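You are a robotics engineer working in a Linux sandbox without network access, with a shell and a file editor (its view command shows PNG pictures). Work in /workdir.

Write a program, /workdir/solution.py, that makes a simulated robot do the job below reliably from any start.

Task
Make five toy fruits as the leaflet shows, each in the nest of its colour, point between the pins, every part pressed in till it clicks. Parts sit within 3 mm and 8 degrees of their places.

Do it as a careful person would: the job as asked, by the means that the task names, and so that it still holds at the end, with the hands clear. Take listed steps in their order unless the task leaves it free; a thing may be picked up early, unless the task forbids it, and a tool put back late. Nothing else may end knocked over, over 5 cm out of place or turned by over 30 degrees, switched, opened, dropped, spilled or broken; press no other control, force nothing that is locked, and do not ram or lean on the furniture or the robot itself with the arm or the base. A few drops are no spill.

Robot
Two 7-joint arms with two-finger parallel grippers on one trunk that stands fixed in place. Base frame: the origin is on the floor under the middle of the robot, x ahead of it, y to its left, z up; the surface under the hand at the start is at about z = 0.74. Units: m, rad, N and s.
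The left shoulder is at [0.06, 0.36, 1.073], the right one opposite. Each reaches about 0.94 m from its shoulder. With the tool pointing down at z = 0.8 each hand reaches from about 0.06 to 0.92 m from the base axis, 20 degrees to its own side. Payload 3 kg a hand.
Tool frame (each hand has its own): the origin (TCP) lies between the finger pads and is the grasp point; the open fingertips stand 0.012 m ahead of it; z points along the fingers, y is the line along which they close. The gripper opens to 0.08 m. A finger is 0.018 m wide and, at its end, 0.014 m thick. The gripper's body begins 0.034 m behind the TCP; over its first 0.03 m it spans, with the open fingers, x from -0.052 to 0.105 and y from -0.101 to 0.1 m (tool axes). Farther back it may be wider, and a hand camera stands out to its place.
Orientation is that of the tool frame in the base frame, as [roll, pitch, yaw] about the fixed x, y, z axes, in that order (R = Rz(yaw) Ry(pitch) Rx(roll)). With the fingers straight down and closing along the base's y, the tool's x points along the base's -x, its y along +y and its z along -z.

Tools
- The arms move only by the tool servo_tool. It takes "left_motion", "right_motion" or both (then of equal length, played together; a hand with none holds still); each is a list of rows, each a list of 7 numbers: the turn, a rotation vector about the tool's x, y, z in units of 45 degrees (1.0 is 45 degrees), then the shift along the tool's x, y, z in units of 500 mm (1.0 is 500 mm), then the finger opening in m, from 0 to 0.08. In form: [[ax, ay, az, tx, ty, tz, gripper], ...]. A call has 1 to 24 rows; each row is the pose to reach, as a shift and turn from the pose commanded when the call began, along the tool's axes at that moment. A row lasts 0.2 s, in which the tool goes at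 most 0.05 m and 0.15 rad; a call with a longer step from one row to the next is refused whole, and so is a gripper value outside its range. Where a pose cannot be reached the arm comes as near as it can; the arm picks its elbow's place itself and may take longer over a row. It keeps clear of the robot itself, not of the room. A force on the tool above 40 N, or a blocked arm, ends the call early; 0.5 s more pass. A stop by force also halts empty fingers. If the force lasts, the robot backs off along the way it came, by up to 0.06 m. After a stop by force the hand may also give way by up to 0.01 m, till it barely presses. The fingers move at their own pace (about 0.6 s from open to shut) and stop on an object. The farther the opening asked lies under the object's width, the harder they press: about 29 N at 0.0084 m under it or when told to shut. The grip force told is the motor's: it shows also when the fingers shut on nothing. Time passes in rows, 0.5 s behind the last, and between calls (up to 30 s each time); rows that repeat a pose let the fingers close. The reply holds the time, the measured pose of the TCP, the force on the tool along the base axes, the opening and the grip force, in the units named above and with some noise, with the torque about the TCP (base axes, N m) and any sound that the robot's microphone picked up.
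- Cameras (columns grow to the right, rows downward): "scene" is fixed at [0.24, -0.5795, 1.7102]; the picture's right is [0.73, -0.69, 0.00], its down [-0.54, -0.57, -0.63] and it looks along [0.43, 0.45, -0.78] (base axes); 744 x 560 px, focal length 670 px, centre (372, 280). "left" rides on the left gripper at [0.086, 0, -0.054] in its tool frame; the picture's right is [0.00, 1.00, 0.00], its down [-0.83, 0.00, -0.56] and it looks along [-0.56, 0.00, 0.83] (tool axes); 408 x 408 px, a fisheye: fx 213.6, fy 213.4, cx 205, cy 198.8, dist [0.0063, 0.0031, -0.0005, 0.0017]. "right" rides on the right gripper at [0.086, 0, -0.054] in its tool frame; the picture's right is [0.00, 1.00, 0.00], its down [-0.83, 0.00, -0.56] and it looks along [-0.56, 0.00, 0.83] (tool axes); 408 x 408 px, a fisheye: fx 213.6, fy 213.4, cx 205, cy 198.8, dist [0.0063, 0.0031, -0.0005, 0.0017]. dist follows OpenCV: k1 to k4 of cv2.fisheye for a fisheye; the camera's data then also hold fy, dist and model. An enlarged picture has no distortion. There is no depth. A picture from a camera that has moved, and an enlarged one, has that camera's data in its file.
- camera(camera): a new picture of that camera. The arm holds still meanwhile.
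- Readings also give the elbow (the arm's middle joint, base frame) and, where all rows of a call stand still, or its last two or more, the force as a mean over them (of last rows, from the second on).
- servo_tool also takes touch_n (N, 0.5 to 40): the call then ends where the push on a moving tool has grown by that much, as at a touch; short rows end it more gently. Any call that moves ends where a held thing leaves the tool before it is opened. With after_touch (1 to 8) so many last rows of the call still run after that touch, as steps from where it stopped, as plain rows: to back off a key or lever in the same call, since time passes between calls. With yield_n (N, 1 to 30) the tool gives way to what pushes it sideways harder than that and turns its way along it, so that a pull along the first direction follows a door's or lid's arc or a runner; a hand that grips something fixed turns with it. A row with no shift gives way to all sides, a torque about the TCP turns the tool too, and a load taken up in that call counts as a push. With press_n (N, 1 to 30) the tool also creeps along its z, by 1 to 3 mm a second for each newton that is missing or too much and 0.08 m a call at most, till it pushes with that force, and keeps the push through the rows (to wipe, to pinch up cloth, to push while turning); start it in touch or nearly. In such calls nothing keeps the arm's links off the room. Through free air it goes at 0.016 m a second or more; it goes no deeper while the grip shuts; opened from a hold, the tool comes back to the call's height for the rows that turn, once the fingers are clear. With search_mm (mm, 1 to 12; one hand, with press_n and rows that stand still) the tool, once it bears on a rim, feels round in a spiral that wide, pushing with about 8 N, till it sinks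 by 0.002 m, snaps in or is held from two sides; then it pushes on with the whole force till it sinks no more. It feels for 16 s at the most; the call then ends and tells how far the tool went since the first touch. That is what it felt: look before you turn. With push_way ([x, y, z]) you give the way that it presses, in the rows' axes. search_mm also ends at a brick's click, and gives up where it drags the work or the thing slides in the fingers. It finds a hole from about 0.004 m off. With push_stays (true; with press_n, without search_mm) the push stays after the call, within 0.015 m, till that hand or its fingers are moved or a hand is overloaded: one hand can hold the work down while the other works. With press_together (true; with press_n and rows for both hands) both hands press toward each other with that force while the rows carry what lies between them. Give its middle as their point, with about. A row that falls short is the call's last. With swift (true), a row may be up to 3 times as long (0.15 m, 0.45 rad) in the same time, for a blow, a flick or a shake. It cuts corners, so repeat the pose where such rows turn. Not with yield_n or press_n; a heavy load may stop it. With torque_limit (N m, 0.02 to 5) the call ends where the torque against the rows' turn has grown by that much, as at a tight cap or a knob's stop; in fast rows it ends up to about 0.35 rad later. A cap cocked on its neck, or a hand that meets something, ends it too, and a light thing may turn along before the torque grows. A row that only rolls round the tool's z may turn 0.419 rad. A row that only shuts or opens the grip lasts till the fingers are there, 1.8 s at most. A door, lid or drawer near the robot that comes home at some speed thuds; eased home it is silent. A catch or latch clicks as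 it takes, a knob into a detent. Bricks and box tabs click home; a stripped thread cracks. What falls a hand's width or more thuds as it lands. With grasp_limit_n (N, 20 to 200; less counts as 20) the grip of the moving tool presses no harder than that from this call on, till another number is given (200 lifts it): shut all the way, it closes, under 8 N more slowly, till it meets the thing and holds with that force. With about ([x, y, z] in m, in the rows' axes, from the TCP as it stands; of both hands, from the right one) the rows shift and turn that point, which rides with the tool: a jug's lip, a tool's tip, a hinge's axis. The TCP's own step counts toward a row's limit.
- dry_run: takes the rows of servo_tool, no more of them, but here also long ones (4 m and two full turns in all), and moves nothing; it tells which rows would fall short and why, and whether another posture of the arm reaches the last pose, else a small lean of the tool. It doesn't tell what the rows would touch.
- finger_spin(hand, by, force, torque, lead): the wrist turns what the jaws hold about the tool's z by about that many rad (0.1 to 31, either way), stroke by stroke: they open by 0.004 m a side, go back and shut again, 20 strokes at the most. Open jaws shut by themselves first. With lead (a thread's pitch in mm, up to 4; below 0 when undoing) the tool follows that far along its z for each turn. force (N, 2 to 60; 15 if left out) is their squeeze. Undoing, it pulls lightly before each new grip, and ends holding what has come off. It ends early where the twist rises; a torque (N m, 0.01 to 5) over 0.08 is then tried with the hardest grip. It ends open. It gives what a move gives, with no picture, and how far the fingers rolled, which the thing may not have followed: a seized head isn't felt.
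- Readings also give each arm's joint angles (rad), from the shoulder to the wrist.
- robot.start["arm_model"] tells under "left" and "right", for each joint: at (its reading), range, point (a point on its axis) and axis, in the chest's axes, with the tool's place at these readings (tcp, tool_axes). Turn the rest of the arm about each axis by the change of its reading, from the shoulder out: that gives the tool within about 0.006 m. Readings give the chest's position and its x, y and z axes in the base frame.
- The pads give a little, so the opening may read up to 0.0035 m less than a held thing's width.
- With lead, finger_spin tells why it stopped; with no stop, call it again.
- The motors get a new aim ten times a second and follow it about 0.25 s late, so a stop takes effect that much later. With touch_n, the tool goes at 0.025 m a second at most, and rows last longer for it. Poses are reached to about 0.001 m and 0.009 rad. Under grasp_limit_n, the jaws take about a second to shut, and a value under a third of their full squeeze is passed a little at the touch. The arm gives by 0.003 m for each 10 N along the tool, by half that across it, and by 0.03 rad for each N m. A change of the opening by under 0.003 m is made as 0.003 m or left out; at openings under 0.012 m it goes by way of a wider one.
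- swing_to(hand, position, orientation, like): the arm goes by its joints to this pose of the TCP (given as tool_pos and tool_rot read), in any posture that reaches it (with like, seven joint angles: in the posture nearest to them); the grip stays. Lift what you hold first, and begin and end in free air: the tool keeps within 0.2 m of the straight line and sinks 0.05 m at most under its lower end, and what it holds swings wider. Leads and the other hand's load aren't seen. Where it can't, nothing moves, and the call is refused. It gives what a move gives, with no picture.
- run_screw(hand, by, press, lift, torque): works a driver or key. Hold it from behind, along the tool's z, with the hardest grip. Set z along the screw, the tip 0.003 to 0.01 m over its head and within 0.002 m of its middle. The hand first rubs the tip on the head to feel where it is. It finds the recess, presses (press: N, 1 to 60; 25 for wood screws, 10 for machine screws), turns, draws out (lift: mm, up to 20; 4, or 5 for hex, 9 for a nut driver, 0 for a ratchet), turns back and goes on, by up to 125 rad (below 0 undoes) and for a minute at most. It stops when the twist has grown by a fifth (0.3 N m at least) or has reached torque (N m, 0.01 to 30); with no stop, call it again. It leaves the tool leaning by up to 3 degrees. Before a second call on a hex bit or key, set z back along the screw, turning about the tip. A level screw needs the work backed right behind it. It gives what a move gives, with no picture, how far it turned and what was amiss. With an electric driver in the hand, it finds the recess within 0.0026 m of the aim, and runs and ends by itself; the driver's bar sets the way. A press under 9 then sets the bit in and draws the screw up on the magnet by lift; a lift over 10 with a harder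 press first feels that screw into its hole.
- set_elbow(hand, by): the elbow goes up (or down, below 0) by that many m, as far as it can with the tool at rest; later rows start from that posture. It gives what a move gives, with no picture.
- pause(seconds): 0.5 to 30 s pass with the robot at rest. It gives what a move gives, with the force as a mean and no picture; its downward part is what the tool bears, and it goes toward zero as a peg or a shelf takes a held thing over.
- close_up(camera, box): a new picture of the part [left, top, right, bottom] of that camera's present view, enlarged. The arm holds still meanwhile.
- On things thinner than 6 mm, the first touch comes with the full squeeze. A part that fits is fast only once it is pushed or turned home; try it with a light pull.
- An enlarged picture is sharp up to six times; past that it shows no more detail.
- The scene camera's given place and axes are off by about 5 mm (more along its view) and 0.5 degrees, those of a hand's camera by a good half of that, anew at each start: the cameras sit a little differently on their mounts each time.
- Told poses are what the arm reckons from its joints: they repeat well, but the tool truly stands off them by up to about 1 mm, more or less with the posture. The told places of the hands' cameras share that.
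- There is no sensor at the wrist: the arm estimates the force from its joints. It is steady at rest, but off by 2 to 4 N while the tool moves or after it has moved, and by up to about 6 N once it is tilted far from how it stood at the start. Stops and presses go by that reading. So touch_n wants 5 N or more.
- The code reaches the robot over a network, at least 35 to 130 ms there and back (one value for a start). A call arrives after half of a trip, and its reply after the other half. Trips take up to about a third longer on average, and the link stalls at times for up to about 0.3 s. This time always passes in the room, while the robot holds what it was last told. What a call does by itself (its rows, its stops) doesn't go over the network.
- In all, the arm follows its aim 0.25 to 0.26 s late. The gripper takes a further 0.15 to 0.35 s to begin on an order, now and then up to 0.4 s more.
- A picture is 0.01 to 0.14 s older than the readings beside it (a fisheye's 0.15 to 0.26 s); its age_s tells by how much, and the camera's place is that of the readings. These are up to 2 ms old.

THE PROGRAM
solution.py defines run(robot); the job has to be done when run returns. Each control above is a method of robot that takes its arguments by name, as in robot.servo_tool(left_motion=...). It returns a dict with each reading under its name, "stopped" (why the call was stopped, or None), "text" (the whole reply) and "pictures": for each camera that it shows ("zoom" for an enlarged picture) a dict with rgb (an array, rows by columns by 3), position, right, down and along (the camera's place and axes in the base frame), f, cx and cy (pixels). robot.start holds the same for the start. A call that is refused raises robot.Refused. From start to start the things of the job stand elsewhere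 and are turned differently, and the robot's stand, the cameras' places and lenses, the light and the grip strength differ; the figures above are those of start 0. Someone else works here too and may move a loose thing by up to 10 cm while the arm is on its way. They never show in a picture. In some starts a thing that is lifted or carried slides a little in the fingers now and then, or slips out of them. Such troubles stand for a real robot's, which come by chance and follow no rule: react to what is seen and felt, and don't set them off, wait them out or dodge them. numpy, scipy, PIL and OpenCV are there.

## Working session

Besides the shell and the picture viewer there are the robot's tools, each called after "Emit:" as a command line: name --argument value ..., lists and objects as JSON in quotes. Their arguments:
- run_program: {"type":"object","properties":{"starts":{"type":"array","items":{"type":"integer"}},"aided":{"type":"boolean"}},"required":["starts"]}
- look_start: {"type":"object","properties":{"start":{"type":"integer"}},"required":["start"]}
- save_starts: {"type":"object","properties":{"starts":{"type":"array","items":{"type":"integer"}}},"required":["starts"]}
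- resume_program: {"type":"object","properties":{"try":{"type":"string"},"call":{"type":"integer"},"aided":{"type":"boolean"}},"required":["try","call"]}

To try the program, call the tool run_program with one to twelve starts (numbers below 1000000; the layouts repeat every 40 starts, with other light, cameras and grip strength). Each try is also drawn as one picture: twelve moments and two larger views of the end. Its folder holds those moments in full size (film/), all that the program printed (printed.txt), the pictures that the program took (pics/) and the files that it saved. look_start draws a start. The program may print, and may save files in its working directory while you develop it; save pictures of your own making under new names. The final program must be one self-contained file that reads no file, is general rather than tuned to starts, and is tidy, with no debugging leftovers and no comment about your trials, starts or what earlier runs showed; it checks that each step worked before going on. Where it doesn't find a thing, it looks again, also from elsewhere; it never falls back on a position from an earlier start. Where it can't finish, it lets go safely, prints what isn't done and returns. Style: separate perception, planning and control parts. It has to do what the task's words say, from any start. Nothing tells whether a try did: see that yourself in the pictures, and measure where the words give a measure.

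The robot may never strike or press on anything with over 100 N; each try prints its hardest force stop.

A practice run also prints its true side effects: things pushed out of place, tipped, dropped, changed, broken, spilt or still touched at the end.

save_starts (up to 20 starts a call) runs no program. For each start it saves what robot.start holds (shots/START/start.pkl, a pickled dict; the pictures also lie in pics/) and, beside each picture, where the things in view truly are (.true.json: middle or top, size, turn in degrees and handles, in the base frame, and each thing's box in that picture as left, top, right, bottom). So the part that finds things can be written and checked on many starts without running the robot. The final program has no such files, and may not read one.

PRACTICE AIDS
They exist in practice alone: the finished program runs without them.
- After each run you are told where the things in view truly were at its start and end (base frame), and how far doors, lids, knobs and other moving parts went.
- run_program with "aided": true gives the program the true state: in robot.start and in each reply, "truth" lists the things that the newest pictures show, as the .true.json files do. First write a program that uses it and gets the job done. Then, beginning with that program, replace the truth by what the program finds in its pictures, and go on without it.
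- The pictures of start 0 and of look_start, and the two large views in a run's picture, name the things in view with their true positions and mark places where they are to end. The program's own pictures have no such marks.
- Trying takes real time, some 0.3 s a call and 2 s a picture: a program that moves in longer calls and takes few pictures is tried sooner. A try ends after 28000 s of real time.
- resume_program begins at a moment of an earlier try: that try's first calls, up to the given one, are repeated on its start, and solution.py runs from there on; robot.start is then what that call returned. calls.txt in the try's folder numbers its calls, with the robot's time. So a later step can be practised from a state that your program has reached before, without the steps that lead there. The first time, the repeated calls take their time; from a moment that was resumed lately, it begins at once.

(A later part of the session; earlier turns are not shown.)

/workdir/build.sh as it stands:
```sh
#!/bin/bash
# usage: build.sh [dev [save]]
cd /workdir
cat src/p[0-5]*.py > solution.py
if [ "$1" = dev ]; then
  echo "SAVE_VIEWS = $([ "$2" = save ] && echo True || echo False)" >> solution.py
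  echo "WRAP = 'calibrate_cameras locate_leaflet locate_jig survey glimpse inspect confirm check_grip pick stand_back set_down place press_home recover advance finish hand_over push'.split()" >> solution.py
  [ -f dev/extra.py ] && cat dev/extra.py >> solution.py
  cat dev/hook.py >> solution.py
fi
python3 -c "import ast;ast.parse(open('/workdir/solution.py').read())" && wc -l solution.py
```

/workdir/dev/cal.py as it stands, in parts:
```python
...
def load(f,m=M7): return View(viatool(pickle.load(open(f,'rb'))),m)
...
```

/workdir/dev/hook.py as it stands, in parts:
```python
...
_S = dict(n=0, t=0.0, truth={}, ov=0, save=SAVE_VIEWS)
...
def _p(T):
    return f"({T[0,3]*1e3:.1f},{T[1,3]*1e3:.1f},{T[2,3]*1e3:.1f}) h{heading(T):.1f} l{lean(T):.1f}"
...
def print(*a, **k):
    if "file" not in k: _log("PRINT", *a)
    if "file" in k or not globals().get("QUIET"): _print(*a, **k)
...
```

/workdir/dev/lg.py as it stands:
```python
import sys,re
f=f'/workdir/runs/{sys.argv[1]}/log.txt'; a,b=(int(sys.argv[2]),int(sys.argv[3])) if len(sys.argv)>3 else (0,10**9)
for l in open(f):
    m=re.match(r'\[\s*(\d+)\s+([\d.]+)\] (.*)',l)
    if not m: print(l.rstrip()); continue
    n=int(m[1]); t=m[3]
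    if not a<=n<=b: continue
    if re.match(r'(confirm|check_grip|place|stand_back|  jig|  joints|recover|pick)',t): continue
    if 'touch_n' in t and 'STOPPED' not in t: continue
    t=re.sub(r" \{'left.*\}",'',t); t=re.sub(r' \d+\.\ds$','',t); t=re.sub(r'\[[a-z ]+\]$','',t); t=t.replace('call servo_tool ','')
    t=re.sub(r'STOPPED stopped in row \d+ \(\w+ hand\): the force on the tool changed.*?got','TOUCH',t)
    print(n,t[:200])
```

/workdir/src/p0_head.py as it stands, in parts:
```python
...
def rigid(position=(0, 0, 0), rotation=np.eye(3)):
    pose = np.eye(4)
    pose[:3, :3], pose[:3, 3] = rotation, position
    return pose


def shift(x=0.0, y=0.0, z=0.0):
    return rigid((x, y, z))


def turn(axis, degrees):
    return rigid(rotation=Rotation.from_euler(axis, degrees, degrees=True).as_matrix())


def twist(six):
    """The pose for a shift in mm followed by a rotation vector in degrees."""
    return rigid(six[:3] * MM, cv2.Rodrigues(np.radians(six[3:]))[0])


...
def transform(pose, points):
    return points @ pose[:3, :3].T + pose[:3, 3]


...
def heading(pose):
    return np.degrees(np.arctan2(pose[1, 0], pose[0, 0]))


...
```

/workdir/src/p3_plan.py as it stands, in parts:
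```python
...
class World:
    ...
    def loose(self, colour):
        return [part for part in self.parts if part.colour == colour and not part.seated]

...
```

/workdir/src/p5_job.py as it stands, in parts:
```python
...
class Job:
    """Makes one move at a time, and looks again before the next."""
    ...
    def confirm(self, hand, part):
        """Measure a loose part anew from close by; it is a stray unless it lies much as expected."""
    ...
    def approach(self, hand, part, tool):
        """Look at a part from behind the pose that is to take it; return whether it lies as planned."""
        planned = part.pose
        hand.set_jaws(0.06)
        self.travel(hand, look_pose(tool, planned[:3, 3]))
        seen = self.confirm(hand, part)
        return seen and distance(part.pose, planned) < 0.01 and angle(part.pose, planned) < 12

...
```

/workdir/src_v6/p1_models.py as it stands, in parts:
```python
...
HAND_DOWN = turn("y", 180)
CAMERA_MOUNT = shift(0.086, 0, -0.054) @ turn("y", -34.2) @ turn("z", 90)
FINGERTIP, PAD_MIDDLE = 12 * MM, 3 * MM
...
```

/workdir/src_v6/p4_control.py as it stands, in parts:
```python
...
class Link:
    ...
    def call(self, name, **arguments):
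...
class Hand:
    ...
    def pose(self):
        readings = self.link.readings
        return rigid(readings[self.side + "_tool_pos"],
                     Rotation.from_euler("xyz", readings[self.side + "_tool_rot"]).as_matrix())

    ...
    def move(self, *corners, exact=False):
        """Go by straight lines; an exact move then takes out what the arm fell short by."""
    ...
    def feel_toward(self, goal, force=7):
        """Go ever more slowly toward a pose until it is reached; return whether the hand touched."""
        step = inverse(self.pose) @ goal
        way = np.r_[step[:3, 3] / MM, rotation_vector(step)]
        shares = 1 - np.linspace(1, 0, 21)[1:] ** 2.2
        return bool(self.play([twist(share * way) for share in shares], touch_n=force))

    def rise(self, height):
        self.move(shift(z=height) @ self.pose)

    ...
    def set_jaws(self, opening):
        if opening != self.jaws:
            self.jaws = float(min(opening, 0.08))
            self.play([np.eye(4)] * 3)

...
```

Emit:
run_program --starts '[252,253,254,255,256,257,258,259,280,281,282,283]' --aided true

```text
start 252: the program ran to its end; ended at 3422 s after 1742 calls; force stops 0; side effects: none; picture: runs/069_start252/film.png
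truly, at the start (base frame, m): orange back shell middle [0.716, 0.326, 0.752], turned -79.0 degrees; dark leaf sprig middle [0.813, 0.051, 0.758], turned -93.0 degrees; orange face shell middle [0.59, -0.334, 0.768], turned -89.0 degrees; yellow back shell middle [0.817, 0.233, 0.752], turned -119.0 degrees; dark leaf sprig middle [0.806, -0.009, 0.758], turned -104.0 degrees; yellow face shell middle [0.659, -0.337, 0.768], turned -34.0 degrees; red back shell middle [0.706, 0.266, 0.752], turned -34.0 degrees; dark leaf sprig middle [0.798, -0.071, 0.758], turned -95.0 degrees; red face shell middle [0.529, -0.354, 0.768], turned -59.0 degrees; purple back shell middle [0.821, 0.297, 0.752], turned 56.0 degrees; dark leaf sprig middle [0.791, -0.134, 0.758], turned -89.0 degrees; purple face shell middle [0.563, -0.412, 0.768], turned -119.0 degrees; green back shell middle [0.765, 0.277, 0.752], turned -164.0 degrees; dark leaf sprig middle [0.784, -0.194, 0.758], turned -100.0 degrees; green face shell middle [0.623, -0.388, 0.768], turned -54.0 degrees; peg board middle [0.595, -0.363, 0.756], turned -69.0 degrees
truly, at the end (base frame, m): orange back shell middle [0.678, 0.09, 0.762], turned -90.0 degrees; dark leaf sprig middle [0.655, 0.09, 0.771], turned -89.0 degrees; orange face shell middle [0.59, -0.334, 0.768], turned -89.0 degrees; yellow back shell middle [0.678, 0.028, 0.762], turned -93.0 degrees; dark leaf sprig middle [0.677, 0.027, 0.772], turned -82.0 degrees; yellow face shell middle [0.659, -0.337, 0.768], turned -34.0 degrees; red back shell middle [0.678, -0.034, 0.762], turned -89.0 degrees; dark leaf sprig middle [0.655, 0.029, 0.771], turned -91.0 degrees; red face shell middle [0.529, -0.354, 0.768], turned -59.0 degrees; purple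 back shell middle [0.678, -0.096, 0.762], turned -91.0 degrees; dark leaf sprig middle [0.655, -0.096, 0.771], turned -91.0 degrees; purple face shell middle [0.563, -0.412, 0.768], turned -119.0 degrees; green back shell middle [0.678, -0.158, 0.762], turned -87.0 degrees; dark leaf sprig middle [0.655, -0.159, 0.771], turned -88.0 degrees; green face shell middle [0.623, -0.388, 0.768], turned -54.0 degrees; peg board middle [0.595, -0.363, 0.756], turned -69.0 degrees
calls 1742 time 3422.2 elbow -0.4232 1546

start 253: the program ran to its end; ended at 2896 s after 1730 calls; force stops 2, the hardest at 40 N; side effects: none; picture: runs/069_start253/film.png
truly, at the start (base frame, m): orange back shell middle [0.612, 0.117, 0.752], turned -42.0 degrees; dark leaf sprig middle [0.845, -0.081, 0.758], turned -88.0 degrees; orange face shell middle [0.701, -0.487, 0.768], turned -90.0 degrees; yellow back shell middle [0.749, 0.102, 0.752], turned -82.0 degrees; dark leaf sprig middle [0.842, -0.141, 0.758], turned -99.0 degrees; yellow face shell middle [0.77, -0.49, 0.768], turned -35.0 degrees; red back shell middle [0.64, 0.063, 0.752], turned 3.0 degrees; dark leaf sprig middle [0.84, -0.204, 0.758], turned -90.0 degrees; red face shell middle [0.64, -0.505, 0.768], turned -60.0 degrees; purple back shell middle [0.713, 0.157, 0.752], turned 93.0 degrees; dark leaf sprig middle [0.837, -0.267, 0.758], turned -84.0 degrees; purple face shell middle [0.673, -0.564, 0.768], turned -120.0 degrees; green back shell middle [0.68, 0.106, 0.752], turned -127.0 degrees; dark leaf sprig middle [0.834, -0.328, 0.758], turned -95.0 degrees; green face shell middle [0.734, -0.541, 0.768], turned -55.0 degrees; sprig rest middle [0.84, -0.204, 0.748], turned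 -92.0 degrees
truly, at the end (base frame, m): orange back shell middle [0.678, -0.06, 0.762], turned -91.0 degrees; dark leaf sprig middle [0.841, -0.105, 0.753], turned -117.0 degrees; orange face shell middle [0.701, -0.487, 0.768], turned -90.0 degrees; yellow back shell middle [0.678, -0.122, 0.762], turned -90.0 degrees; dark leaf sprig middle [0.713, -0.115, 0.754], turned -56.0 degrees; yellow face shell middle [0.77, -0.49, 0.768], turned -35.0 degrees; red back shell middle [0.678, -0.184, 0.762], turned -91.0 degrees; dark leaf sprig middle [0.655, -0.184, 0.771], turned -91.0 degrees; red face shell middle [0.64, -0.505, 0.768], turned -60.0 degrees; purple back shell middle [0.678, -0.246, 0.762], turned -90.0 degrees; dark leaf sprig middle [0.784, -0.252, 0.742], turned -100.0 degrees; purple face shell middle [0.673, -0.564, 0.768], turned -120.0 degrees; green back shell middle [0.678, -0.308, 0.762], turned -88.0 degrees; dark leaf sprig middle [0.655, -0.309, 0.771], turned -90.0 degrees; green face shell middle [0.734, -0.541, 0.768], turned -55.0 degrees; peg board middle [0.706, -0.516, 0.756], turned -70.0 degrees
calls 1730 time 2895.9 elbow -0.657 1390

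start 254: the program ran to its end; ended at 2791 s after 1563 calls; force stops 0; side effects: none; picture: runs/069_start254/film.png
truly, at the start (base frame, m): orange back shell middle [0.624, 0.119, 0.752], turned -48.0 degrees; dark leaf sprig middle [0.894, -0.107, 0.758], turned -105.0 degrees; orange face shell middle [0.738, -0.489, 0.768], turned -137.0 degrees; yellow back shell middle [0.758, 0.092, 0.752], turned -88.0 degrees; dark leaf sprig middle [0.874, -0.164, 0.758], turned -116.0 degrees; yellow face shell middle [0.782, -0.542, 0.768], turned -82.0 degrees; red back shell middle [0.646, 0.063, 0.752], turned -3.0 degrees; dark leaf sprig middle [0.854, -0.224, 0.758], turned -107.0 degrees; red face shell middle [0.682, -0.457, 0.768], turned -107.0 degrees; purple back shell middle [0.728, 0.149, 0.752], turned 87.0 degrees; dark leaf sprig middle [0.834, -0.284, 0.758], turned -101.0 degrees; purple face shell middle [0.662, -0.521, 0.768], turned -167.0 degrees; green back shell middle [0.69, 0.102, 0.752], turned -133.0 degrees; dark leaf sprig middle [0.815, -0.341, 0.758], turned -112.0 degrees; green face shell middle [0.72, -0.55, 0.768], turned -102.0 degrees; sprig rest middle [0.854, -0.224, 0.748], turned -109.0 degrees
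truly, at the end (base frame, m): orange back shell middle [0.728, -0.06, 0.762], turned -90.0 degrees; dark leaf sprig middle [0.705, -0.06, 0.771], turned -88.0 degrees; orange face shell middle [0.738, -0.489, 0.768], turned -137.0 degrees; yellow back shell middle [0.728, -0.122, 0.762], turned -89.0 degrees; dark leaf sprig middle [0.705, -0.122, 0.771], turned -89.0 degrees; yellow face shell middle [0.782, -0.542, 0.768], turned -82.0 degrees; red back shell middle [0.728, -0.184, 0.762], turned -90.0 degrees; dark leaf sprig middle [0.705, -0.184, 0.771], turned -89.0 degrees; red face shell middle [0.682, -0.457, 0.768], turned -107.0 degrees; purple back shell middle [0.728, -0.246, 0.762], turned -89.0 degrees; dark leaf sprig middle [0.705, -0.246, 0.771], turned -90.0 degrees; purple face shell middle [0.662, -0.521, 0.768], turned -167.0 degrees; green back shell middle [0.728, -0.308, 0.762], turned -90.0 degrees; dark leaf sprig middle [0.864, -0.357, 0.742], turned -117.0 degrees; green face shell middle [0.72, -0.55, 0.768], turned -102.0 degrees; peg board middle [0.72, -0.512, 0.756], turned -117.0 degrees
calls 1563 time 2790.9 elbow -0.4769 1002

start 255: the program ran to its end; ended at 3310 s after 1955 calls; force stops 1, the hardest at 40 N; side effects: none; picture: runs/069_start255/film.png
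truly, at the start (base frame, m): orange back shell middle [0.747, 0.171, 0.752], turned -95.0 degrees; dark leaf sprig middle [0.822, -0.097, 0.758], turned -91.0 degrees; orange face shell middle [0.621, -0.462, 0.768], turned -92.0 degrees; yellow back shell middle [0.817, 0.053, 0.752], turned -135.0 degrees; dark leaf sprig middle [0.816, -0.158, 0.758], turned -102.0 degrees; yellow face shell middle [0.69, -0.468, 0.768], turned -37.0 degrees; red back shell middle [0.72, 0.117, 0.752], turned -50.0 degrees; dark leaf sprig middle [0.811, -0.221, 0.758], turned -93.0 degrees; red face shell middle [0.559, -0.479, 0.768], turned -62.0 degrees; purple back shell middle [0.839, 0.114, 0.752], turned 40.0 degrees; dark leaf sprig middle [0.805, -0.283, 0.758], turned -87.0 degrees; purple face shell middle [0.591, -0.539, 0.768], turned -122.0 degrees; green back shell middle [0.779, 0.11, 0.752], turned 180.0 degrees; dark leaf sprig middle [0.8, -0.343, 0.758], turned -98.0 degrees; green face shell middle [0.652, -0.517, 0.768], turned -57.0 degrees; sprig rest middle [0.811, -0.22, 0.748], turned -95.0 degrees
truly, at the end (base frame, m): orange back shell middle [0.678, -0.06, 0.762], turned -93.0 degrees; dark leaf sprig middle [0.655, -0.059, 0.771], turned -91.0 degrees; orange face shell middle [0.621, -0.462, 0.768], turned -92.0 degrees; yellow back shell middle [0.678, -0.122, 0.762], turned -90.0 degrees; dark leaf sprig middle [0.655, -0.122, 0.771], turned -90.0 degrees; yellow face shell middle [0.69, -0.468, 0.768], turned -37.0 degrees; red back shell middle [0.678, -0.184, 0.762], turned -88.0 degrees; dark leaf sprig middle [0.655, -0.185, 0.771], turned -89.0 degrees; red face shell middle [0.559, -0.479, 0.768], turned -62.0 degrees; purple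 back shell middle [0.678, -0.246, 0.762], turned -90.0 degrees; dark leaf sprig middle [0.655, -0.246, 0.771], turned -90.0 degrees; purple face shell middle [0.591, -0.539, 0.768], turned -122.0 degrees; green back shell middle [0.678, -0.308, 0.762], turned -89.0 degrees; dark leaf sprig middle [0.367, -0.283, 0.742], turned 132.0 degrees; green face shell middle [0.652, -0.517, 0.768], turned -57.0 degrees; peg board middle [0.625, -0.491, 0.756], turned -72.0 degrees
calls 1955 time 3309.5 elbow -0.599 1340

start 256: the program ran to its end; ended at 3059 s after 1722 calls; force stops 0; side effects: none; picture: runs/069_start256/film.png
truly, at the start (base frame, m): orange back shell middle [0.656, 0.139, 0.752], turned -83.0 degrees; dark leaf sprig middle [0.728, -0.068, 0.758], turned -84.0 degrees; orange face shell middle [0.554, -0.456, 0.768], turned -108.0 degrees; yellow back shell middle [0.75, 0.038, 0.752], turned -123.0 degrees; dark leaf sprig middle [0.73, -0.128, 0.758], turned -95.0 degrees; yellow face shell middle [0.619, -0.481, 0.768], turned -53.0 degrees; red back shell middle [0.641, 0.08, 0.752], turned -38.0 degrees; dark leaf sprig middle [0.733, -0.192, 0.758], turned -86.0 degrees; red face shell middle [0.49, -0.455, 0.768], turned -78.0 degrees; purple back shell middle [0.758, 0.103, 0.752], turned 52.0 degrees; dark leaf sprig middle [0.735, -0.254, 0.758], turned -80.0 degrees; purple face shell middle [0.503, -0.521, 0.768], turned -138.0 degrees; green back shell middle [0.701, 0.086, 0.752], turned -168.0 degrees; dark leaf sprig middle [0.738, -0.315, 0.758], turned -91.0 degrees; green face shell middle [0.568, -0.518, 0.768], turned -73.0 degrees; sprig rest middle [0.733, -0.191, 0.748], turned -88.0 degrees
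truly, at the end (base frame, m): orange back shell middle [0.628, -0.06, 0.762], turned -91.0 degrees; dark leaf sprig middle [0.691, -0.079, 0.742], turned 176.0 degrees; orange face shell middle [0.554, -0.456, 0.768], turned -108.0 degrees; yellow back shell middle [0.628, -0.122, 0.762], turned -89.0 degrees; dark leaf sprig middle [0.752, -0.115, 0.748], turned -49.0 degrees; yellow face shell middle [0.619, -0.481, 0.768], turned -53.0 degrees; red back shell middle [0.628, -0.184, 0.762], turned -90.0 degrees; dark leaf sprig middle [0.605, -0.184, 0.771], turned -91.0 degrees; red face shell middle [0.49, -0.455, 0.768], turned -78.0 degrees; purple back shell middle [0.628, -0.246, 0.762], turned -91.0 degrees; dark leaf sprig middle [0.605, -0.246, 0.771], turned -90.0 degrees; purple face shell middle [0.503, -0.521, 0.768], turned -138.0 degrees; green back shell middle [0.628, -0.308, 0.762], turned -90.0 degrees; dark leaf sprig middle [0.605, -0.06, 0.771], turned -91.0 degrees; green face shell middle [0.568, -0.518, 0.768], turned -73.0 degrees; peg board middle [0.55, -0.485, 0.756], turned -88.0 degrees
calls 1722 time 3058.7 elbow -0.5139 1009

start 257: the program ran to its end; ended at 1923 s after 1153 calls; force stops 0; side effects: none; picture: runs/069_start257/film.png
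truly, at the start (base frame, m): orange back shell middle [0.682, 0.073, 0.752], turned -62.0 degrees; dark leaf sprig middle [0.78, -0.108, 0.758], turned -86.0 degrees; orange face shell middle [0.555, -0.454, 0.768], turned -131.0 degrees; yellow back shell middle [0.805, 0.013, 0.752], turned -102.0 degrees; dark leaf sprig middle [0.781, -0.169, 0.758], turned -97.0 degrees; yellow face shell middle [0.605, -0.502, 0.768], turned -76.0 degrees; red back shell middle [0.689, 0.013, 0.752], turned -17.0 degrees; dark leaf sprig middle [0.781, -0.232, 0.758], turned -88.0 degrees; red face shell middle [0.497, -0.427, 0.768], turned -101.0 degrees; purple back shell middle [0.79, 0.076, 0.752], turned 73.0 degrees; dark leaf sprig middle [0.782, -0.295, 0.758], turned -82.0 degrees; purple face shell middle [0.483, -0.494, 0.768], turned -161.0 degrees; green back shell middle [0.742, 0.04, 0.752], turned -147.0 degrees; dark leaf sprig middle [0.782, -0.355, 0.758], turned -93.0 degrees; green face shell middle [0.544, -0.516, 0.768], turned -96.0 degrees; sprig rest middle [0.781, -0.232, 0.748], turned -90.0 degrees
truly, at the end (base frame, m): orange back shell middle [0.628, -0.11, 0.762], turned -87.0 degrees; dark leaf sprig middle [0.605, -0.111, 0.771], turned -90.0 degrees; orange face shell middle [0.555, -0.454, 0.768], turned -131.0 degrees; yellow back shell middle [0.628, -0.172, 0.762], turned -91.0 degrees; dark leaf sprig middle [0.605, -0.172, 0.771], turned -90.0 degrees; yellow face shell middle [0.605, -0.502, 0.768], turned -76.0 degrees; red back shell middle [0.628, -0.234, 0.762], turned -88.0 degrees; dark leaf sprig middle [0.556, -0.245, 0.742], turned 61.0 degrees; red face shell middle [0.497, -0.427, 0.768], turned -101.0 degrees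; purple back shell middle [0.628, -0.296, 0.762], turned -89.0 degrees; dark leaf sprig middle [0.605, -0.296, 0.771], turned -89.0 degrees; purple face shell middle [0.483, -0.494, 0.768], turned -161.0 degrees; green back shell middle [0.628, -0.358, 0.762], turned -88.0 degrees; dark leaf sprig middle [0.605, -0.359, 0.771], turned -89.0 degrees; green face shell middle [0.544, -0.516, 0.768], turned -96.0 degrees; peg board middle [0.54, -0.479, 0.756], turned -111.0 degrees
calls 1153 time 1922.6 elbow -0.4792 846

start 258: the program ran to its end; ended at 3777 s after 1901 calls; force stops 0; side effects: none; picture: runs/069_start258/film.png
truly, at the start (base frame, m): orange back shell middle [0.493, 0.231, 0.752], turned -30.0 degrees; dark leaf sprig middle [0.745, 0.089, 0.758], turned -86.0 degrees; orange face shell middle [0.649, -0.315, 0.768], turned -141.0 degrees; yellow back shell middle [0.63, 0.245, 0.752], turned -70.0 degrees; dark leaf sprig middle [0.745, 0.029, 0.758], turned -97.0 degrees; yellow face shell middle [0.689, -0.372, 0.768], turned -86.0 degrees; red back shell middle [0.531, 0.183, 0.752], turned 15.0 degrees; dark leaf sprig middle [0.745, -0.034, 0.758], turned -88.0 degrees; red face shell middle [0.597, -0.279, 0.768], turned -111.0 degrees; purple back shell middle [0.583, 0.29, 0.752], turned 105.0 degrees; dark leaf sprig middle [0.745, -0.097, 0.758], turned -82.0 degrees; purple face shell middle [0.571, -0.342, 0.768], turned -171.0 degrees; green back shell middle [0.562, 0.234, 0.752], turned -115.0 degrees; dark leaf sprig middle [0.745, -0.158, 0.758], turned -93.0 degrees; green face shell middle [0.627, -0.374, 0.768], turned -106.0 degrees; small steel tray middle [0.557, 0.235, 0.747], turned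 35.0 degrees
truly, at the end (base frame, m): orange back shell middle [0.628, 0.09, 0.762], turned -90.0 degrees; dark leaf sprig middle [0.821, 0.157, 0.742], turned 146.0 degrees; orange face shell middle [0.649, -0.315, 0.768], turned -141.0 degrees; yellow back shell middle [0.628, 0.028, 0.762], turned -92.0 degrees; dark leaf sprig middle [0.605, 0.028, 0.771], turned -91.0 degrees; yellow face shell middle [0.689, -0.372, 0.768], turned -86.0 degrees; red back shell middle [0.628, -0.034, 0.762], turned -90.0 degrees; dark leaf sprig middle [0.693, -0.039, 0.742], turned -130.0 degrees; red face shell middle [0.597, -0.279, 0.768], turned -111.0 degrees; purple back shell middle [0.628, -0.096, 0.762], turned -91.0 degrees; dark leaf sprig middle [0.697, -0.093, 0.742], turned -47.0 degrees; purple face shell middle [0.571, -0.342, 0.768], turned -171.0 degrees; green back shell middle [0.628, -0.158, 0.762], turned -93.0 degrees; dark leaf sprig middle [0.605, -0.157, 0.771], turned -92.0 degrees; green face shell middle [0.627, -0.374, 0.768], turned -106.0 degrees; peg board middle [0.63, -0.337, 0.756], turned -121.0 degrees
calls 1901 time 3776.5 elbow -0.5751 1355

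start 259: the program ran to its end; ended at 4000 s after 2154 calls; force stops 1, the hardest at 40 N; side effects: none; picture: runs/069_start259/film.png
truly, at the start (base frame, m): orange back shell middle [0.548, 0.132, 0.752], turned -65.0 degrees; dark leaf sprig middle [0.78, -0.037, 0.758], turned -85.0 degrees; orange face shell middle [0.74, -0.427, 0.768], turned -116.0 degrees; yellow back shell middle [0.669, 0.067, 0.752], turned -105.0 degrees; dark leaf sprig middle [0.781, -0.098, 0.758], turned -96.0 degrees; yellow face shell middle [0.8, -0.461, 0.768], turned -61.0 degrees; red back shell middle [0.553, 0.072, 0.752], turned -20.0 degrees; dark leaf sprig middle [0.782, -0.161, 0.758], turned -87.0 degrees; red face shell middle [0.677, -0.416, 0.768], turned -86.0 degrees; purple back shell middle [0.657, 0.13, 0.752], turned 70.0 degrees; dark leaf sprig middle [0.783, -0.224, 0.758], turned -81.0 degrees; purple face shell middle [0.68, -0.484, 0.768], turned -146.0 degrees; green back shell middle [0.607, 0.097, 0.752], turned -150.0 degrees; dark leaf sprig middle [0.784, -0.284, 0.758], turned -92.0 degrees; green face shell middle [0.745, -0.49, 0.768], turned -81.0 degrees; small steel tray middle [0.604, 0.099, 0.747], turned 0.0 degrees
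truly, at the end (base frame, m): orange back shell middle [0.628, -0.06, 0.762], turned -90.0 degrees; dark leaf sprig middle [0.79, -0.022, 0.742], turned -124.0 degrees; orange face shell middle [0.74, -0.427, 0.768], turned -116.0 degrees; yellow back shell middle [0.628, -0.122, 0.762], turned -87.0 degrees; dark leaf sprig middle [0.605, -0.123, 0.771], turned -88.0 degrees; yellow face shell middle [0.8, -0.461, 0.768], turned -61.0 degrees; red back shell middle [0.628, -0.184, 0.762], turned -89.0 degrees; dark leaf sprig middle [0.687, -0.155, 0.742], turned -153.0 degrees; red face shell middle [0.677, -0.416, 0.768], turned -86.0 degrees; purple back shell middle [0.628, -0.246, 0.762], turned -90.0 degrees; dark leaf sprig middle [0.605, -0.309, 0.771], turned -87.0 degrees; purple face shell middle [0.68, -0.484, 0.768], turned -146.0 degrees; green back shell middle [0.628, -0.308, 0.762], turned -88.0 degrees; dark leaf sprig middle [0.605, -0.06, 0.771], turned -90.0 degrees; green face shell middle [0.745, -0.49, 0.768], turned -81.0 degrees; blender jug middle [0.565, 0.7, 0.776], turned -90.0 degrees
calls 2154 time 4000.1 elbow -0.501 1232

start 280: the program ran to its end; ended at 1896 s after 1166 calls; force stops 0; side effects: none; picture: runs/069_start280/film.png
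truly, at the start (base frame, m): orange back shell middle [0.614, 0.143, 0.752], turned -50.0 degrees; dark leaf sprig middle [0.813, -0.034, 0.758], turned -76.0 degrees; orange face shell middle [0.836, -0.474, 0.768], turned -118.0 degrees; yellow back shell middle [0.747, 0.11, 0.752], turned -90.0 degrees; dark leaf sprig middle [0.823, -0.094, 0.758], turned -87.0 degrees; yellow face shell middle [0.895, -0.51, 0.768], turned -63.0 degrees; red back shell middle [0.633, 0.086, 0.752], turned -5.0 degrees; dark leaf sprig middle [0.834, -0.156, 0.758], turned -78.0 degrees; red face shell middle [0.774, -0.461, 0.768], turned -88.0 degrees; purple back shell middle [0.719, 0.169, 0.752], turned 85.0 degrees; dark leaf sprig middle [0.844, -0.218, 0.758], turned -72.0 degrees; purple face shell middle [0.775, -0.529, 0.768], turned -148.0 degrees; green back shell middle [0.68, 0.123, 0.752], turned -135.0 degrees; dark leaf sprig middle [0.854, -0.278, 0.758], turned -83.0 degrees; green face shell middle [0.839, -0.537, 0.768], turned -83.0 degrees; small steel tray middle [0.676, 0.125, 0.747], turned 15.0 degrees
truly, at the end (base frame, m): orange back shell middle [0.728, -0.06, 0.762], turned -90.0 degrees; dark leaf sprig middle [0.705, -0.06, 0.771], turned -90.0 degrees; orange face shell middle [0.838, -0.474, 0.768], turned -118.0 degrees; yellow back shell middle [0.728, -0.122, 0.762], turned -93.0 degrees; dark leaf sprig middle [0.705, -0.121, 0.771], turned -92.0 degrees; yellow face shell middle [0.897, -0.51, 0.768], turned -63.0 degrees; red back shell middle [0.728, -0.184, 0.762], turned -90.0 degrees; dark leaf sprig middle [0.705, -0.184, 0.771], turned -90.0 degrees; red face shell middle [0.775, -0.461, 0.768], turned -88.0 degrees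; purple back shell middle [0.728, -0.246, 0.762], turned -90.0 degrees; dark leaf sprig middle [0.705, -0.246, 0.771], turned -92.0 degrees; purple face shell middle [0.776, -0.529, 0.768], turned -148.0 degrees; green back shell middle [0.728, -0.308, 0.762], turned -89.0 degrees; dark leaf sprig middle [0.804, -0.42, 0.742], turned -45.0 degrees; green face shell middle [0.841, -0.537, 0.768], turned -83.0 degrees; blender jug middle [0.665, 0.7, 0.776], turned -90.0 degrees
calls 1166 time 1895.7 elbow -0.4969 995

start 281: the program ran to its end; ended at 3978 s after 2080 calls; force stops 0; side effects: none; picture: runs/069_start281/film.png
truly, at the start (base frame, m): orange back shell middle [0.621, 0.127, 0.752], turned -55.0 degrees; dark leaf sprig middle [0.763, -0.051, 0.758], turned -80.0 degrees; orange face shell middle [0.778, -0.445, 0.768], turned -122.0 degrees; yellow back shell middle [0.751, 0.082, 0.752], turned -95.0 degrees; dark leaf sprig middle [0.769, -0.111, 0.758], turned -91.0 degrees; yellow face shell middle [0.834, -0.484, 0.768], turned -67.0 degrees; red back shell middle [0.636, 0.068, 0.752], turned -10.0 degrees; dark leaf sprig middle [0.776, -0.174, 0.758], turned -82.0 degrees; red face shell middle [0.716, -0.428, 0.768], turned -92.0 degrees; purple back shell middle [0.729, 0.143, 0.752], turned 80.0 degrees; dark leaf sprig middle [0.782, -0.236, 0.758], turned -76.0 degrees; purple face shell middle [0.713, -0.496, 0.768], turned -152.0 degrees; green back shell middle [0.685, 0.102, 0.752], turned -140.0 degrees; dark leaf sprig middle [0.788, -0.296, 0.758], turned -87.0 degrees; green face shell middle [0.777, -0.508, 0.768], turned -87.0 degrees; sprig rest middle [0.776, -0.173, 0.748], turned -84.0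 degrees
truly, at the end (base frame, m): orange back shell middle [0.678, -0.06, 0.762], turned -88.0 degrees; dark leaf sprig middle [0.733, -0.039, 0.745], turned -97.0 degrees; orange face shell middle [0.778, -0.445, 0.768], turned -122.0 degrees; yellow back shell middle [0.678, -0.122, 0.762], turned -89.0 degrees; dark leaf sprig middle [0.655, -0.061, 0.771], turned -88.0 degrees; yellow face shell middle [0.834, -0.484, 0.768], turned -67.0 degrees; red back shell middle [0.678, -0.184, 0.762], turned -92.0 degrees; dark leaf sprig middle [0.734, -0.19, 0.742], turned -108.0 degrees; red face shell middle [0.716, -0.428, 0.768], turned -92.0 degrees; purple back shell middle [0.678, -0.246, 0.762], turned -90.0 degrees; dark leaf sprig middle [0.655, -0.308, 0.771], turned -90.0 degrees; purple face shell middle [0.713, -0.496, 0.768], turned -152.0 degrees; green back shell middle [0.678, -0.308, 0.762], turned -90.0 degrees; dark leaf sprig middle [0.655, -0.246, 0.771], turned -92.0 degrees; green face shell middle [0.777, -0.508, 0.768], turned -87.0 degrees; blender jug middle [0.615, 0.7, 0.776], turned -90.0 degrees
calls 2080 time 3978.3 elbow -0.53 1383

start 282: the program ran to its end; ended at 2334 s after 1436 calls; force stops 0; side effects: none; picture: runs/069_start282/film.png
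truly, at the start (base frame, m): orange back shell middle [0.733, 0.192, 0.752], turned -66.0 degrees; dark leaf sprig middle [0.766, 0.026, 0.758], turned -80.0 degrees; orange face shell middle [0.644, -0.43, 0.768], turned -115.0 degrees; yellow back shell middle [0.852, 0.123, 0.752], turned -106.0 degrees; dark leaf sprig middle [0.772, -0.034, 0.758], turned -91.0 degrees; yellow face shell middle [0.705, -0.462, 0.768], turned -60.0 degrees; red back shell middle [0.736, 0.131, 0.752], turned -21.0 degrees; dark leaf sprig middle [0.779, -0.097, 0.758], turned -82.0 degrees; red face shell middle [0.58, -0.421, 0.768], turned -85.0 degrees; purple back shell middle [0.841, 0.187, 0.752], turned 69.0 degrees; dark leaf sprig middle [0.786, -0.159, 0.758], turned -76.0 degrees; purple face shell middle [0.586, -0.489, 0.768], turned -145.0 degrees; green back shell middle [0.791, 0.154, 0.752], turned -151.0 degrees; dark leaf sprig middle [0.792, -0.22, 0.758], turned -87.0 degrees; green face shell middle [0.651, -0.493, 0.768], turned -80.0 degrees; sprig rest middle [0.779, -0.097, 0.748], turned -84.0 degrees
truly, at the end (base frame, m): orange back shell middle [0.678, -0.01, 0.762], turned -90.0 degrees; dark leaf sprig middle [0.655, -0.01, 0.771], turned -89.0 degrees; orange face shell middle [0.644, -0.43, 0.768], turned -115.0 degrees; yellow back shell middle [0.678, -0.072, 0.762], turned -93.0 degrees; dark leaf sprig middle [0.655, -0.071, 0.771], turned -93.0 degrees; yellow face shell middle [0.705, -0.462, 0.768], turned -60.0 degrees; red back shell middle [0.678, -0.134, 0.762], turned -92.0 degrees; dark leaf sprig middle [0.466, -0.032, 0.742], turned -137.0 degrees; red face shell middle [0.58, -0.421, 0.768], turned -85.0 degrees;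 purple back shell middle [0.678, -0.196, 0.762], turned -91.0 degrees; dark leaf sprig middle [0.745, -0.164, 0.744], turned -179.0 degrees; purple face shell middle [0.586, -0.489, 0.768], turned -145.0 degrees; green back shell middle [0.678, -0.258, 0.762], turned -87.0 degrees; dark leaf sprig middle [0.734, -0.223, 0.742], turned -122.0 degrees; green face shell middle [0.651, -0.493, 0.768], turned -80.0 degrees; peg board middle [0.636, -0.458, 0.756], turned -95.0 degrees
calls 1436 time 2334.3 elbow -0.471 169

start 283: the program ran to its end; ended at 1806 s after 1096 calls; force stops 0; side effects: none; picture: runs/069_start283/film.png
truly, at the start (base frame, m): orange back shell middle [0.657, 0.139, 0.752], turned -70.0 degrees; dark leaf sprig middle [0.778, -0.061, 0.758], turned -87.0 degrees; orange face shell middle [0.831, -0.408, 0.768], turned -97.0 degrees; yellow back shell middle [0.771, 0.064, 0.752], turned -110.0 degrees; dark leaf sprig middle [0.777, -0.122, 0.758], turned -98.0 degrees; yellow face shell middle [0.899, -0.42, 0.768], turned -42.0 degrees; red back shell middle [0.656, 0.079, 0.752], turned -25.0 degrees; dark leaf sprig middle [0.775, -0.185, 0.758], turned -89.0 degrees; red face shell middle [0.768, -0.418, 0.768], turned -67.0 degrees; purple back shell middle [0.765, 0.128, 0.752], turned 65.0 degrees; dark leaf sprig middle [0.774, -0.248, 0.758], turned -83.0 degrees; purple face shell middle [0.794, -0.481, 0.768], turned -127.0 degrees; green back shell middle [0.712, 0.099, 0.752], turned -155.0 degrees; dark leaf sprig middle [0.772, -0.308, 0.758], turned -94.0 degrees; green face shell middle [0.857, -0.466, 0.768], turned -62.0 degrees; sprig rest middle [0.775, -0.185, 0.748], turned -91.0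 degrees
truly, at the end (base frame, m): orange back shell middle [0.678, -0.06, 0.762], turned -90.0 degrees; dark leaf sprig middle [0.655, -0.06, 0.771], turned -90.0 degrees; orange face shell middle [0.831, -0.408, 0.768], turned -97.0 degrees; yellow back shell middle [0.678, -0.122, 0.762], turned -90.0 degrees; dark leaf sprig middle [0.655, -0.123, 0.771], turned -88.0 degrees; yellow face shell middle [0.899, -0.42, 0.768], turned -42.0 degrees; red back shell middle [0.678, -0.184, 0.762], turned -93.0 degrees; dark leaf sprig middle [0.655, -0.183, 0.771], turned -91.0 degrees; red face shell middle [0.768, -0.418, 0.768], turned -67.0 degrees; purple back shell middle [0.678, -0.246, 0.762], turned -90.0 degrees; dark leaf sprig middle [0.655, -0.246, 0.771], turned -90.0 degrees; purple face shell middle [0.794, -0.481, 0.768], turned -127.0 degrees; green back shell middle [0.678, -0.308, 0.762], turned -90.0 degrees; dark leaf sprig middle [0.655, -0.308, 0.771], turned -90.0 degrees; green face shell middle [0.857, -0.466, 0.768], turned -62.0 degrees; blender jug middle [0.615, 0.7, 0.776], turned -90.0 degrees
calls 1096 time 1805.5 elbow -0.441 1059
```

```bash
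cd /workdir; python3 dev/dr.py 069 5 6 | cut -c1-260
```

```text
start252 425 ok 16 532:z31/l98 None>(None) - | 543:z31/l99 None>(None) - | 553:z31/l98 None>(None) - | 563:z31/l99 None>(None) - | 573:z31/l99 None>(None) - | 583:z31/l98 None>(None) -
start252 751 ok 15 794:z32/l174 LEAF175>o(125) slip | 938:z32/l98 None>(None) - | 949:z31/l98 None>(None) - | 959:z31/l98 None>(None) - | 969:z31/l98 None>(None) - | 979:z31/l98 None>(None) -
start252 1310 ok 8 1347:z1/l7 STAL5>t(85) - | 1363:z0/l6 EXTR0>t(87) miss | 1377:z0/l6 EXTR0>t(112) miss | 1392:z5/l5 ROOT-15>s(67) met | 1402:z3/l5 EXTR5>t(123) met | 1413:z2/l5 ROOT-10>s(150) met
start253 516 ok 15 555:z15/l173 STAL-175>o(217) met | 568:z14/l172 STAL-170>o(246) met | 580:z14/l172 STAL-165>o(267) met | 590:z15/l173 STAL-180>o(293) met | 600:z14/l172 STAL175>o(314) met | 612:z14/l172 STAL175>o(347) met
start253 840 ok 16 878:z2/l172 STAL170>o(146) miss! | 890:z2/l173 STAL-180>o(171) - | 945:z2/l172 STAL170>o(171) miss | 956:z2/l173 STAL-180>o(198) miss! | 967:z3/l173 STAL-180>o(218) - | 983:z2/l173 STAL-180>o(221) miss
start254 437 ok 12 497:z14/l37 EXTR20>t(149) miss | 511:z15/l37 EXTR20>t(182) - | 526:z4/l13 None>(None) - | 539:z4/l12 None>(None) - | 552:z4/l12 None>(None) - | 565:z4/l13 None>(None) -
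start254 952 ok 5 989:z18/l12 LEAF15>s(118) met | 998:z18/l12 STAL-40>t(134) miss | 1013:z19/l12 STAL-30>t(151) - | 1064:z3/l6 EXTR10>t(86) ok | 1083:z2/l5 ROOT-10>s(25) ok
start254 1187 FAIL 31 1229:z2/l174 STAL165>o(154) met | 1239:z3/l173 STAL165>o(168) met | 1249:z3/l172 STAL165>o(218) met | 1260:z3/l173 STAL165>o(243) met | 1270:z3/l172 STAL155>o(290) met | 1280:z3/l173 STAL165>o(319) met
start255 868 ok 13 906:z18/l9 STAL-40>t(128) miss | 921:z18/l9 LEAF0>s(140) - | 973:z4/l15 STAL0>t(327) met | 985:z5/l15 STAL0>t(349) met | 997:z4/l14 STAL-10>t(382) met | 1009:z4/l13 None>(None) -
start255 1263 FAIL 30 1300:z16/l24 STAL0>t(131) miss | 1311:z16/l24 LEAF20>s(131) - | 1328:z11/l162 EXTR-180>t(290) miss | 1341:z11/l162 EXTR-180>t(315) miss! | 1357:z10/l163 EXTR175>t(348) miss | 1369:z10/l165 EXTR175>t(356) -
start256 396 ok 31 435:z3/l168 STAL-180>o(268) met | 447:z4/l168 None>(None) - | 460:z3/l168 STAL-175>o(282) met | 473:z5/l168 STAL-160>o(314) met | 486:z6/l168 STAL-140>t(532) met | 497:z6/l167 STAL-150>t(561) met
start256 1044 ok 16 1090:z1/l173 STAL175>o(232) met | 1099:z2/l173 STAL160>o(257) met | 1107:z1/l173 STAL-180>o(288) met | 1117:z2/l173 STAL160>o(312) met | 1129:z3/l172 STAL170>o(324) met | 1139:z4/l172 STAL-180>o(359) met
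start257 599 ok 12 637:z2/l173 STAL175>o(221) met | 649:z2/l173 STAL165>o(246) met | 661:z2/l173 STAL175>o(272) met | 670:z3/l173 STAL-180>o(305) met | 682:z2/l174 STAL165>o(324) met | 691:z3/l173 STAL165>o(373) met
start258 382 ok 16 424:z2/l173 STAL175>o(152) miss | 437:z2/l173 STAL175>o(167) miss | 452:z2/l172 STAL-180>o(194) - | 457:z2/l173 STAL-180>o(235) miss | 467:z2/l173 STAL165>o(265) - | 517:z2/l173 STAL-170>o(312) miss
start258 780 ok 15 819:z2/l173 STAL-150>t(367) met | 830:z3/l174 None>(None) - | 843:z2/l173 None>(None) - | 855:z2/l173 None>(None) - | 867:z1/l173 STAL-160>o(271) met | 879:z3/l174 STAL-165>o(293) met
start258 991 ok 16 1028:z2/l173 STAL-150>t(366) met | 1041:z3/l174 None>(None) - | 1054:z2/l173 None>(None) - | 1066:z2/l173 None>(None) - | 1078:z2/l173 None>(None) - | 1090:z2/l172 None>(None) -
start259 376 ok 16 414:z1/l173 STAL175>o(158) - | 466:z1/l173 STAL175>o(162) miss | 483:z3/l173 STAL-180>o(168) - | 533:z1/l173 STAL-180>o(192) miss | 549:z3/l174 STAL165>o(207) - | 599:z1/l173 STAL160>o(251) met
start259 748 ok 16 786:z1/l174 STAL155>o(284) met | 797:z2/l173 None>(None) - | 811:z1/l173 None>(None) - | 824:z1/l173 None>(None) - | 837:z1/l173 None>(None) - | 850:z1/l172 None>(None) -
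start259 988 ok 16 1026:z1/l173 STAL-170>o(246) met | 1040:z2/l175 STAL-175>o(261) met | 1052:z3/l174 STAL-175>o(312) met | 1062:z3/l174 STAL-175>o(338) met | 1072:z2/l175 STAL-180>o(363) met | 1082:z3/l173 STAL175>o(355) met
start259 1198 ok 18 1238:z1/l173 STAL-165>o(249) met | 1251:z2/l174 STAL-170>o(263) met | 1263:z2/l175 STAL-175>o(284) met | 1274:z3/l174 STAL-175>o(337) met | 1284:z3/l174 STAL-180>o(339) met | 1296:z3/l173 STAL175>o(350) met
start259 1575 ok 30 1612:z1/l173 STAL-170>o(246) met | 1625:z3/l174 STAL-175>o(264) met | 1635:z2/l175 STAL-175>o(311) met | 1647:z3/l174 STAL-170>o(339) met | 1659:z2/l175 STAL-175>o(388) met | 1671:z3/l174 STAL-175>o(413) met
start280 691 FAIL 31 727:z3/l173 STAL175>o(141) miss | 740:z3/l174 STAL175>o(166) - | 788:z3/l173 STAL175>o(166) miss | 800:z3/l172 STAL165>o(193) - | 805:z3/l174 STAL-180>o(193) miss | 816:z3/l174 STAL-180>o(218) -
start281 310 ok 15 348:z6/l165 STAL170>o(261) met | 364:z5/l166 STAL170>o(278) - | 381:z5/l166 STAL170>o(287) met | 391:z5/l166 STAL170>o(316) - | 408:z5/l167 STAL170>o(306) met | 421:z5/l167 STAL170>o(331) met
start281 560 ok 16 598:z6/l165 STAL170>o(261) - | 613:z6/l165 STAL170>o(259) met | 626:z6/l165 STAL170>o(284) met | 638:z6/l166 STAL170>o(310) met | 653:z5/l167 STAL170>o(327) - | 669:z5/l166 STAL170>o(337) met
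start281 820 ok 16 859:z6/l166 STAL170>o(260) met | 873:z5/l166 STAL170>o(279) - | 890:z6/l165 STAL170>o(284) met | 904:z6/l165 STAL170>o(313) - | 921:z5/l166 STAL170>o(312) met | 932:z5/l166 STAL170>o(337) met
start281 1083 ok 16 1161:z6/l26 None>(None) - | 1174:z6/l25 None>(None) - | 1186:z7/l25 None>(None) - | 1198:z6/l25 None>(None) - | 1210:z6/l25 None>(None) - | 1222:z6/l25 None>(None) -
start281 1343 ok 7 1382:z5/l18 EXTR-10>t(192) met | 1397:z5/l20 EXTR-20>t(263) met | 1407:z5/l20 STAL0>t(247) miss | 1418:z6/l18 EXTR-10>t(266) met | 1427:z4/l15 EXTR0>t(227) ok | 1445:z2/l5 ROOT-10>s(25) slip
start282 658 ok 16 754:z5/l167 STAL-175>o(227) met | 768:z5/l167 STAL-155>o(242) met | 777:z6/l167 STAL-165>o(271) met | 788:z6/l167 STAL175>o(323) met | 797:z5/l167 STAL-165>o(345) met | 808:z6/l167 EXTR175>t(345) met
start282 931 ok 26 970:z16/l28 STAL-20>t(115) miss | 985:z17/l27 STAL-10>t(141) - | 1054:z18/l6 LEAF10>s(105) - | 1058:z18/l6 LEAF10>s(105) - | 1061:z18/l6 LEAF10>s(105) - | 1064:z18/l6 LEAF10>s(105) -
start282 1300 FAIL 8 1338:z2/l170 STAL170>o(166) - | 1353:z2/l172 STAL170>o(155) miss | 1365:z2/l172 STAL-180>o(183) - | 1378:z2/l174 STAL-170>o(265) miss | 1397:z3/l173 STAL-170>o(286) - | 1405:z4/l174 STAL-165>o(235) miss
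start283 417 ok 13 456:z2/l173 STAL-165>o(220) miss | 470:z3/l173 STAL-165>o(221) - | 487:z2/l172 STAL-165>o(199) miss | 503:z2/l174 STAL-165>o(228) - | 522:z2/l172 STAL-170>o(252) - | 536:z1/l172 STAL-170>o(255) miss
{'ok': 69, 'moves': 585, 'FAIL': 4}
('DEEP_HOLD', 'seat', 'up') {'ok': 1}
('EXTRA', 'table', 'down') {'miss': 5, 'miss!': 1, 'ok': 2, 'met': 5}
('EXTRA', 'table', 'up') {'met': 7, 'miss': 7, 'ok': 14}
('LEAF_HOLD', 'other', 'down') {'slip': 1}
('LEAF_HOLD', 'seat', 'up') {'ok': 36, 'met': 1}
('ROOT_HOLD', 'seat', 'up') {'ok': 31, 'miss': 1, 'met': 2, 'slip': 2}
('STALK_HOLD', 'other', 'down') {'met': 213, 'miss!': 3, 'miss': 35, 'the left arm fell short': 1, 'slip': 2}
('STALK_HOLD', 'table', 'down') {'met': 7}
('STALK_HOLD', 'table', 'up') {'miss': 7, 'met': 6}
```

```bash
cd /workdir; python3 dev/lg.py 069_start280 725 800 | cut -c1-230 | grep -v joints | head -50; grep "mount q" runs/069_start280/log.txt
```

```text
727   find3 sprig leaf q0.88 (801.7,-291.3,742.9) h101.5 l173.1 ERR [-0.2  0.1  0.8] yaw -179.5 
727 PLAN sprig at (801.7,-291.3,742.9) h101.5 l173.1: right STALK_HOLD az0 p175  -> other hand cost 141
731   find1 sprig leaf q0.97 (801.6,-291.2,743.1) h101.7 l173.7 ERR [-0.2  0.2  1. ] yaw -179.3 
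738 PRINT Trouble: the fingers missed the sprig
739    call pause {'seconds': 1.5}  [] [0.2, 0.7, -0.6] [0.7988, -0.2798, 0.753] 0.0261
740 advance sprig green
740 PLAN sprig at (801.6,-291.2,743.1) h101.7 l173.7: right STALK_HOLD az0 p175 F -> other hand cost 166
745   find1 sprig leaf q0.00 (801.6,-291.2,743.1) h101.7 l173.7 ERR [-11.2  44.2   1. ] yaw 177.7 
745 advance sprig green
747 inspect sprig 
758   find3 sprig leaf q0.57 (812.8,-336.1,741.7) h102.7 l13.4 ERR [-0.1 -0.7 -0.5] yaw 178.7 
758 survey 
758 glimpse   
766   find1 face red q0.91 (771.4,-462.7,759.5) h1.4 l1.5 ERR [ 1.  -1.7 -8.6] yaw -0.6 
767   find1 face orange q0.95 (832.9,-473.3,761.4) h-28.7 l0.3 ERR [ 0.1 -1.  -6.6] yaw -0.7 
768   find1 face green q0.87 (838.0,-539.9,759.6) h6.6 l0.7 ERR [ 2.6 -2.5 -8.4] yaw -0.4 
769   find1 sprig leaf q0.51 (801.4,-335.7,753.1) h103.4 l14.0 ERR [-11.5  -0.2  11. ] yaw 179.4 
770   find1 face purple q0.95 (777.6,-530.6,756.4) h-58.2 l1.1 ERR [  4.5  -4.6 -11.6] yaw -0.2 
770 glimpse   
780   find1 sprig leaf q0.55 (790.3,-309.0,760.1) h104.7 l11.4 ERR [-22.6  26.5  18. ] yaw -179.3 
780 inspect sprig 
788   find3 sprig leaf q0.82 (812.7,-336.2,742.6) h103.5 l173.4 ERR [-0.1 -0.8  0.6] yaw 179.5 
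788 PLAN sprig at (812.7,-336.2,742.6) h103.5 l173.4: right STALK_HOLD az0 p175 F -> other hand cost 166
791   find1 sprig leaf q0.88 (812.9,-336.9,743.1) h103.9 l171.8 ERR [ 0.1 -1.5  1. ] yaw 179.9 
798 PRINT Trouble: the fingers missed the sprig
799    call pause {'seconds': 1.5}  [] [1.2, -0.9, 0.4] [0.8096, -0.3254, 0.7532] 0.0261
800 advance sprig green
800 PLAN sprig at (812.9,-336.9,743.1) h103.9 l171.8: right STALK_HOLD az0 p165  -> other hand cost 193
[   6    6.8]   mount q0.99 d[1.3 1.3 1.1] r[-0.1 -0.   0.2]
[  10    9.9]   mount q1.00 d[ 2.  -4.8  3.1] r[ 0.  -0.1 -0. ]
```

```bash
cd /workdir; cat > dev/x_vee.py <<'EOF'

import pickle
class Proxy:
    def __init__(self, robot, number):
        self._r = robot
        self.start = dict(pickle.load(open(f'/workdir/shots/{number}/start.pkl', 'rb')))
        self.start.update({k: v for k, v in robot.start.items() if k not in ('pictures',)})
        if 'left_tool_pos' not in robot.start:
            self.start.update({k: v for k, v in robot.pause(seconds=0.5).items() if k != 'pictures'})
    def __getattr__(self, name):
        return getattr(self._r, name)
def snap(hand, name, point=None, radius=0.035):
    v = hand.look(transform(hand.pose, np.array([0, 0, 0.008])) if point is None else point, radius)
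    im = np.clip(255 * (v.image / 255) ** 0.7, 0, 255).astype(np.uint8)
    cv2.putText(im, f'{name} {hand.opening*1e3:.1f}', (2, 30), 0, 0.6, (255, 0, 0), 2)
    cv2.imwrite(f's{_S["n"]:04d}.jpg', im[..., ::-1])
    return v
def setup(robot, layout, ML, MR):
    job = Job(Proxy(robot, layout)); w = job.world
    job.hands['left'].mount = CAMERA_MOUNT @ twist(np.array(ML))
    job.hands['right'].mount = CAMERA_MOUNT @ twist(np.array(MR))
    return job, w

def run(robot):
    job, w = setup(robot, 0, [1.3, 1.3, 1.1, -0.1, 0, 0.2], [2, -4.8, 3.1, 0, -0.1, 0])
    part = w.loose('leaf')[0]; part.missing = False
    part.pose = shift(0.8017, -0.2913, 0.7429) @ turn('z', 101.5) @ turn('x', 180) @ turn('y', 6.6)
    hand = job.hands['right']; job.active = 'right'
    def look():
        job.approach(hand, part, rigid(part.pose[:3, 3]) @ HAND_DOWN); job.confirm(hand, part); print('at', _p(part.pose), part.stray)
    look()
    for force, way in ((5, (0, -0.03)), (8, (0, -0.03)), (5, (-0.0, 0.03))):
        top = (part.pose @ shift(0.006))[:3, 3]
        tool = shift(top[0], top[1], 0.7466 + FINGERTIP) @ HAND_DOWN
        hand.set_jaws(0.0); hand.move(shift(z=0.02) @ tool)
        hand.feel_toward(shift(z=-0.003) @ tool, force=force)
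        print('touch', hand.pose[:3, 3] * 1e3 - [0, 0, 12], job.link.readings['right_wrist_force'])
        hand.feel_toward(shift(*way) @ hand.pose, force=15)
        print('dragged', hand.pose[:3, 3] * 1e3 - [0, 0, 12], job.link.readings['right_wrist_force'])
        hand.rise(0.03); part.pose = shift(way[0] / 2, way[1] / 2) @ part.pose; look()
    for tilt in (35, 30, 40, 25):
        options = []
        for az in (90, -90):
            for sign in (1, -1):
                line = rigid((part.pose @ shift(0.009))[:3, 3]) @ turn('z', heading(part.pose) + az)
                tool = line @ turn('y', -tilt) @ HAND_DOWN @ shift(0.007, 0, -0.009)
                options.append((abs(heading(line)), tool))
        tool = min(options, key=lambda e: e[0])[1]
        job.approach(hand, part, tool)
        hand.set_jaws(0.014)
        hand.move(tool @ shift(z=-0.0) @ np.eye(4) if False else shift(z=0.02) @ tool, exact=True)
        touched = hand.feel_toward(shift(z=-0.001) @ tool)
        print('tilt', tilt, touched, 'corner', transform(hand.pose, np.array([-0.0085, 0, 0.012])) * 1e3, job.link.readings['right_wrist_force'])
        snap(hand, 'open')
        hand.set_jaws(0.0); print('shut', hand.opening, job.link.readings['right_wrist_force']); snap(hand, 'shut')
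        low = hand.pose
        hand.rise(0.04); job.link.call('pause', seconds=5); print('lifted', hand.opening); snap(hand, 'lifted')
        hand.move(shift(z=0.001) @ low); hand.set_jaws(0.014); hand.rise(0.03); look()
EOF
cp dev/x_vee.py dev/extra.py; ./build.sh dev
```

```text
2053 solution.py
```

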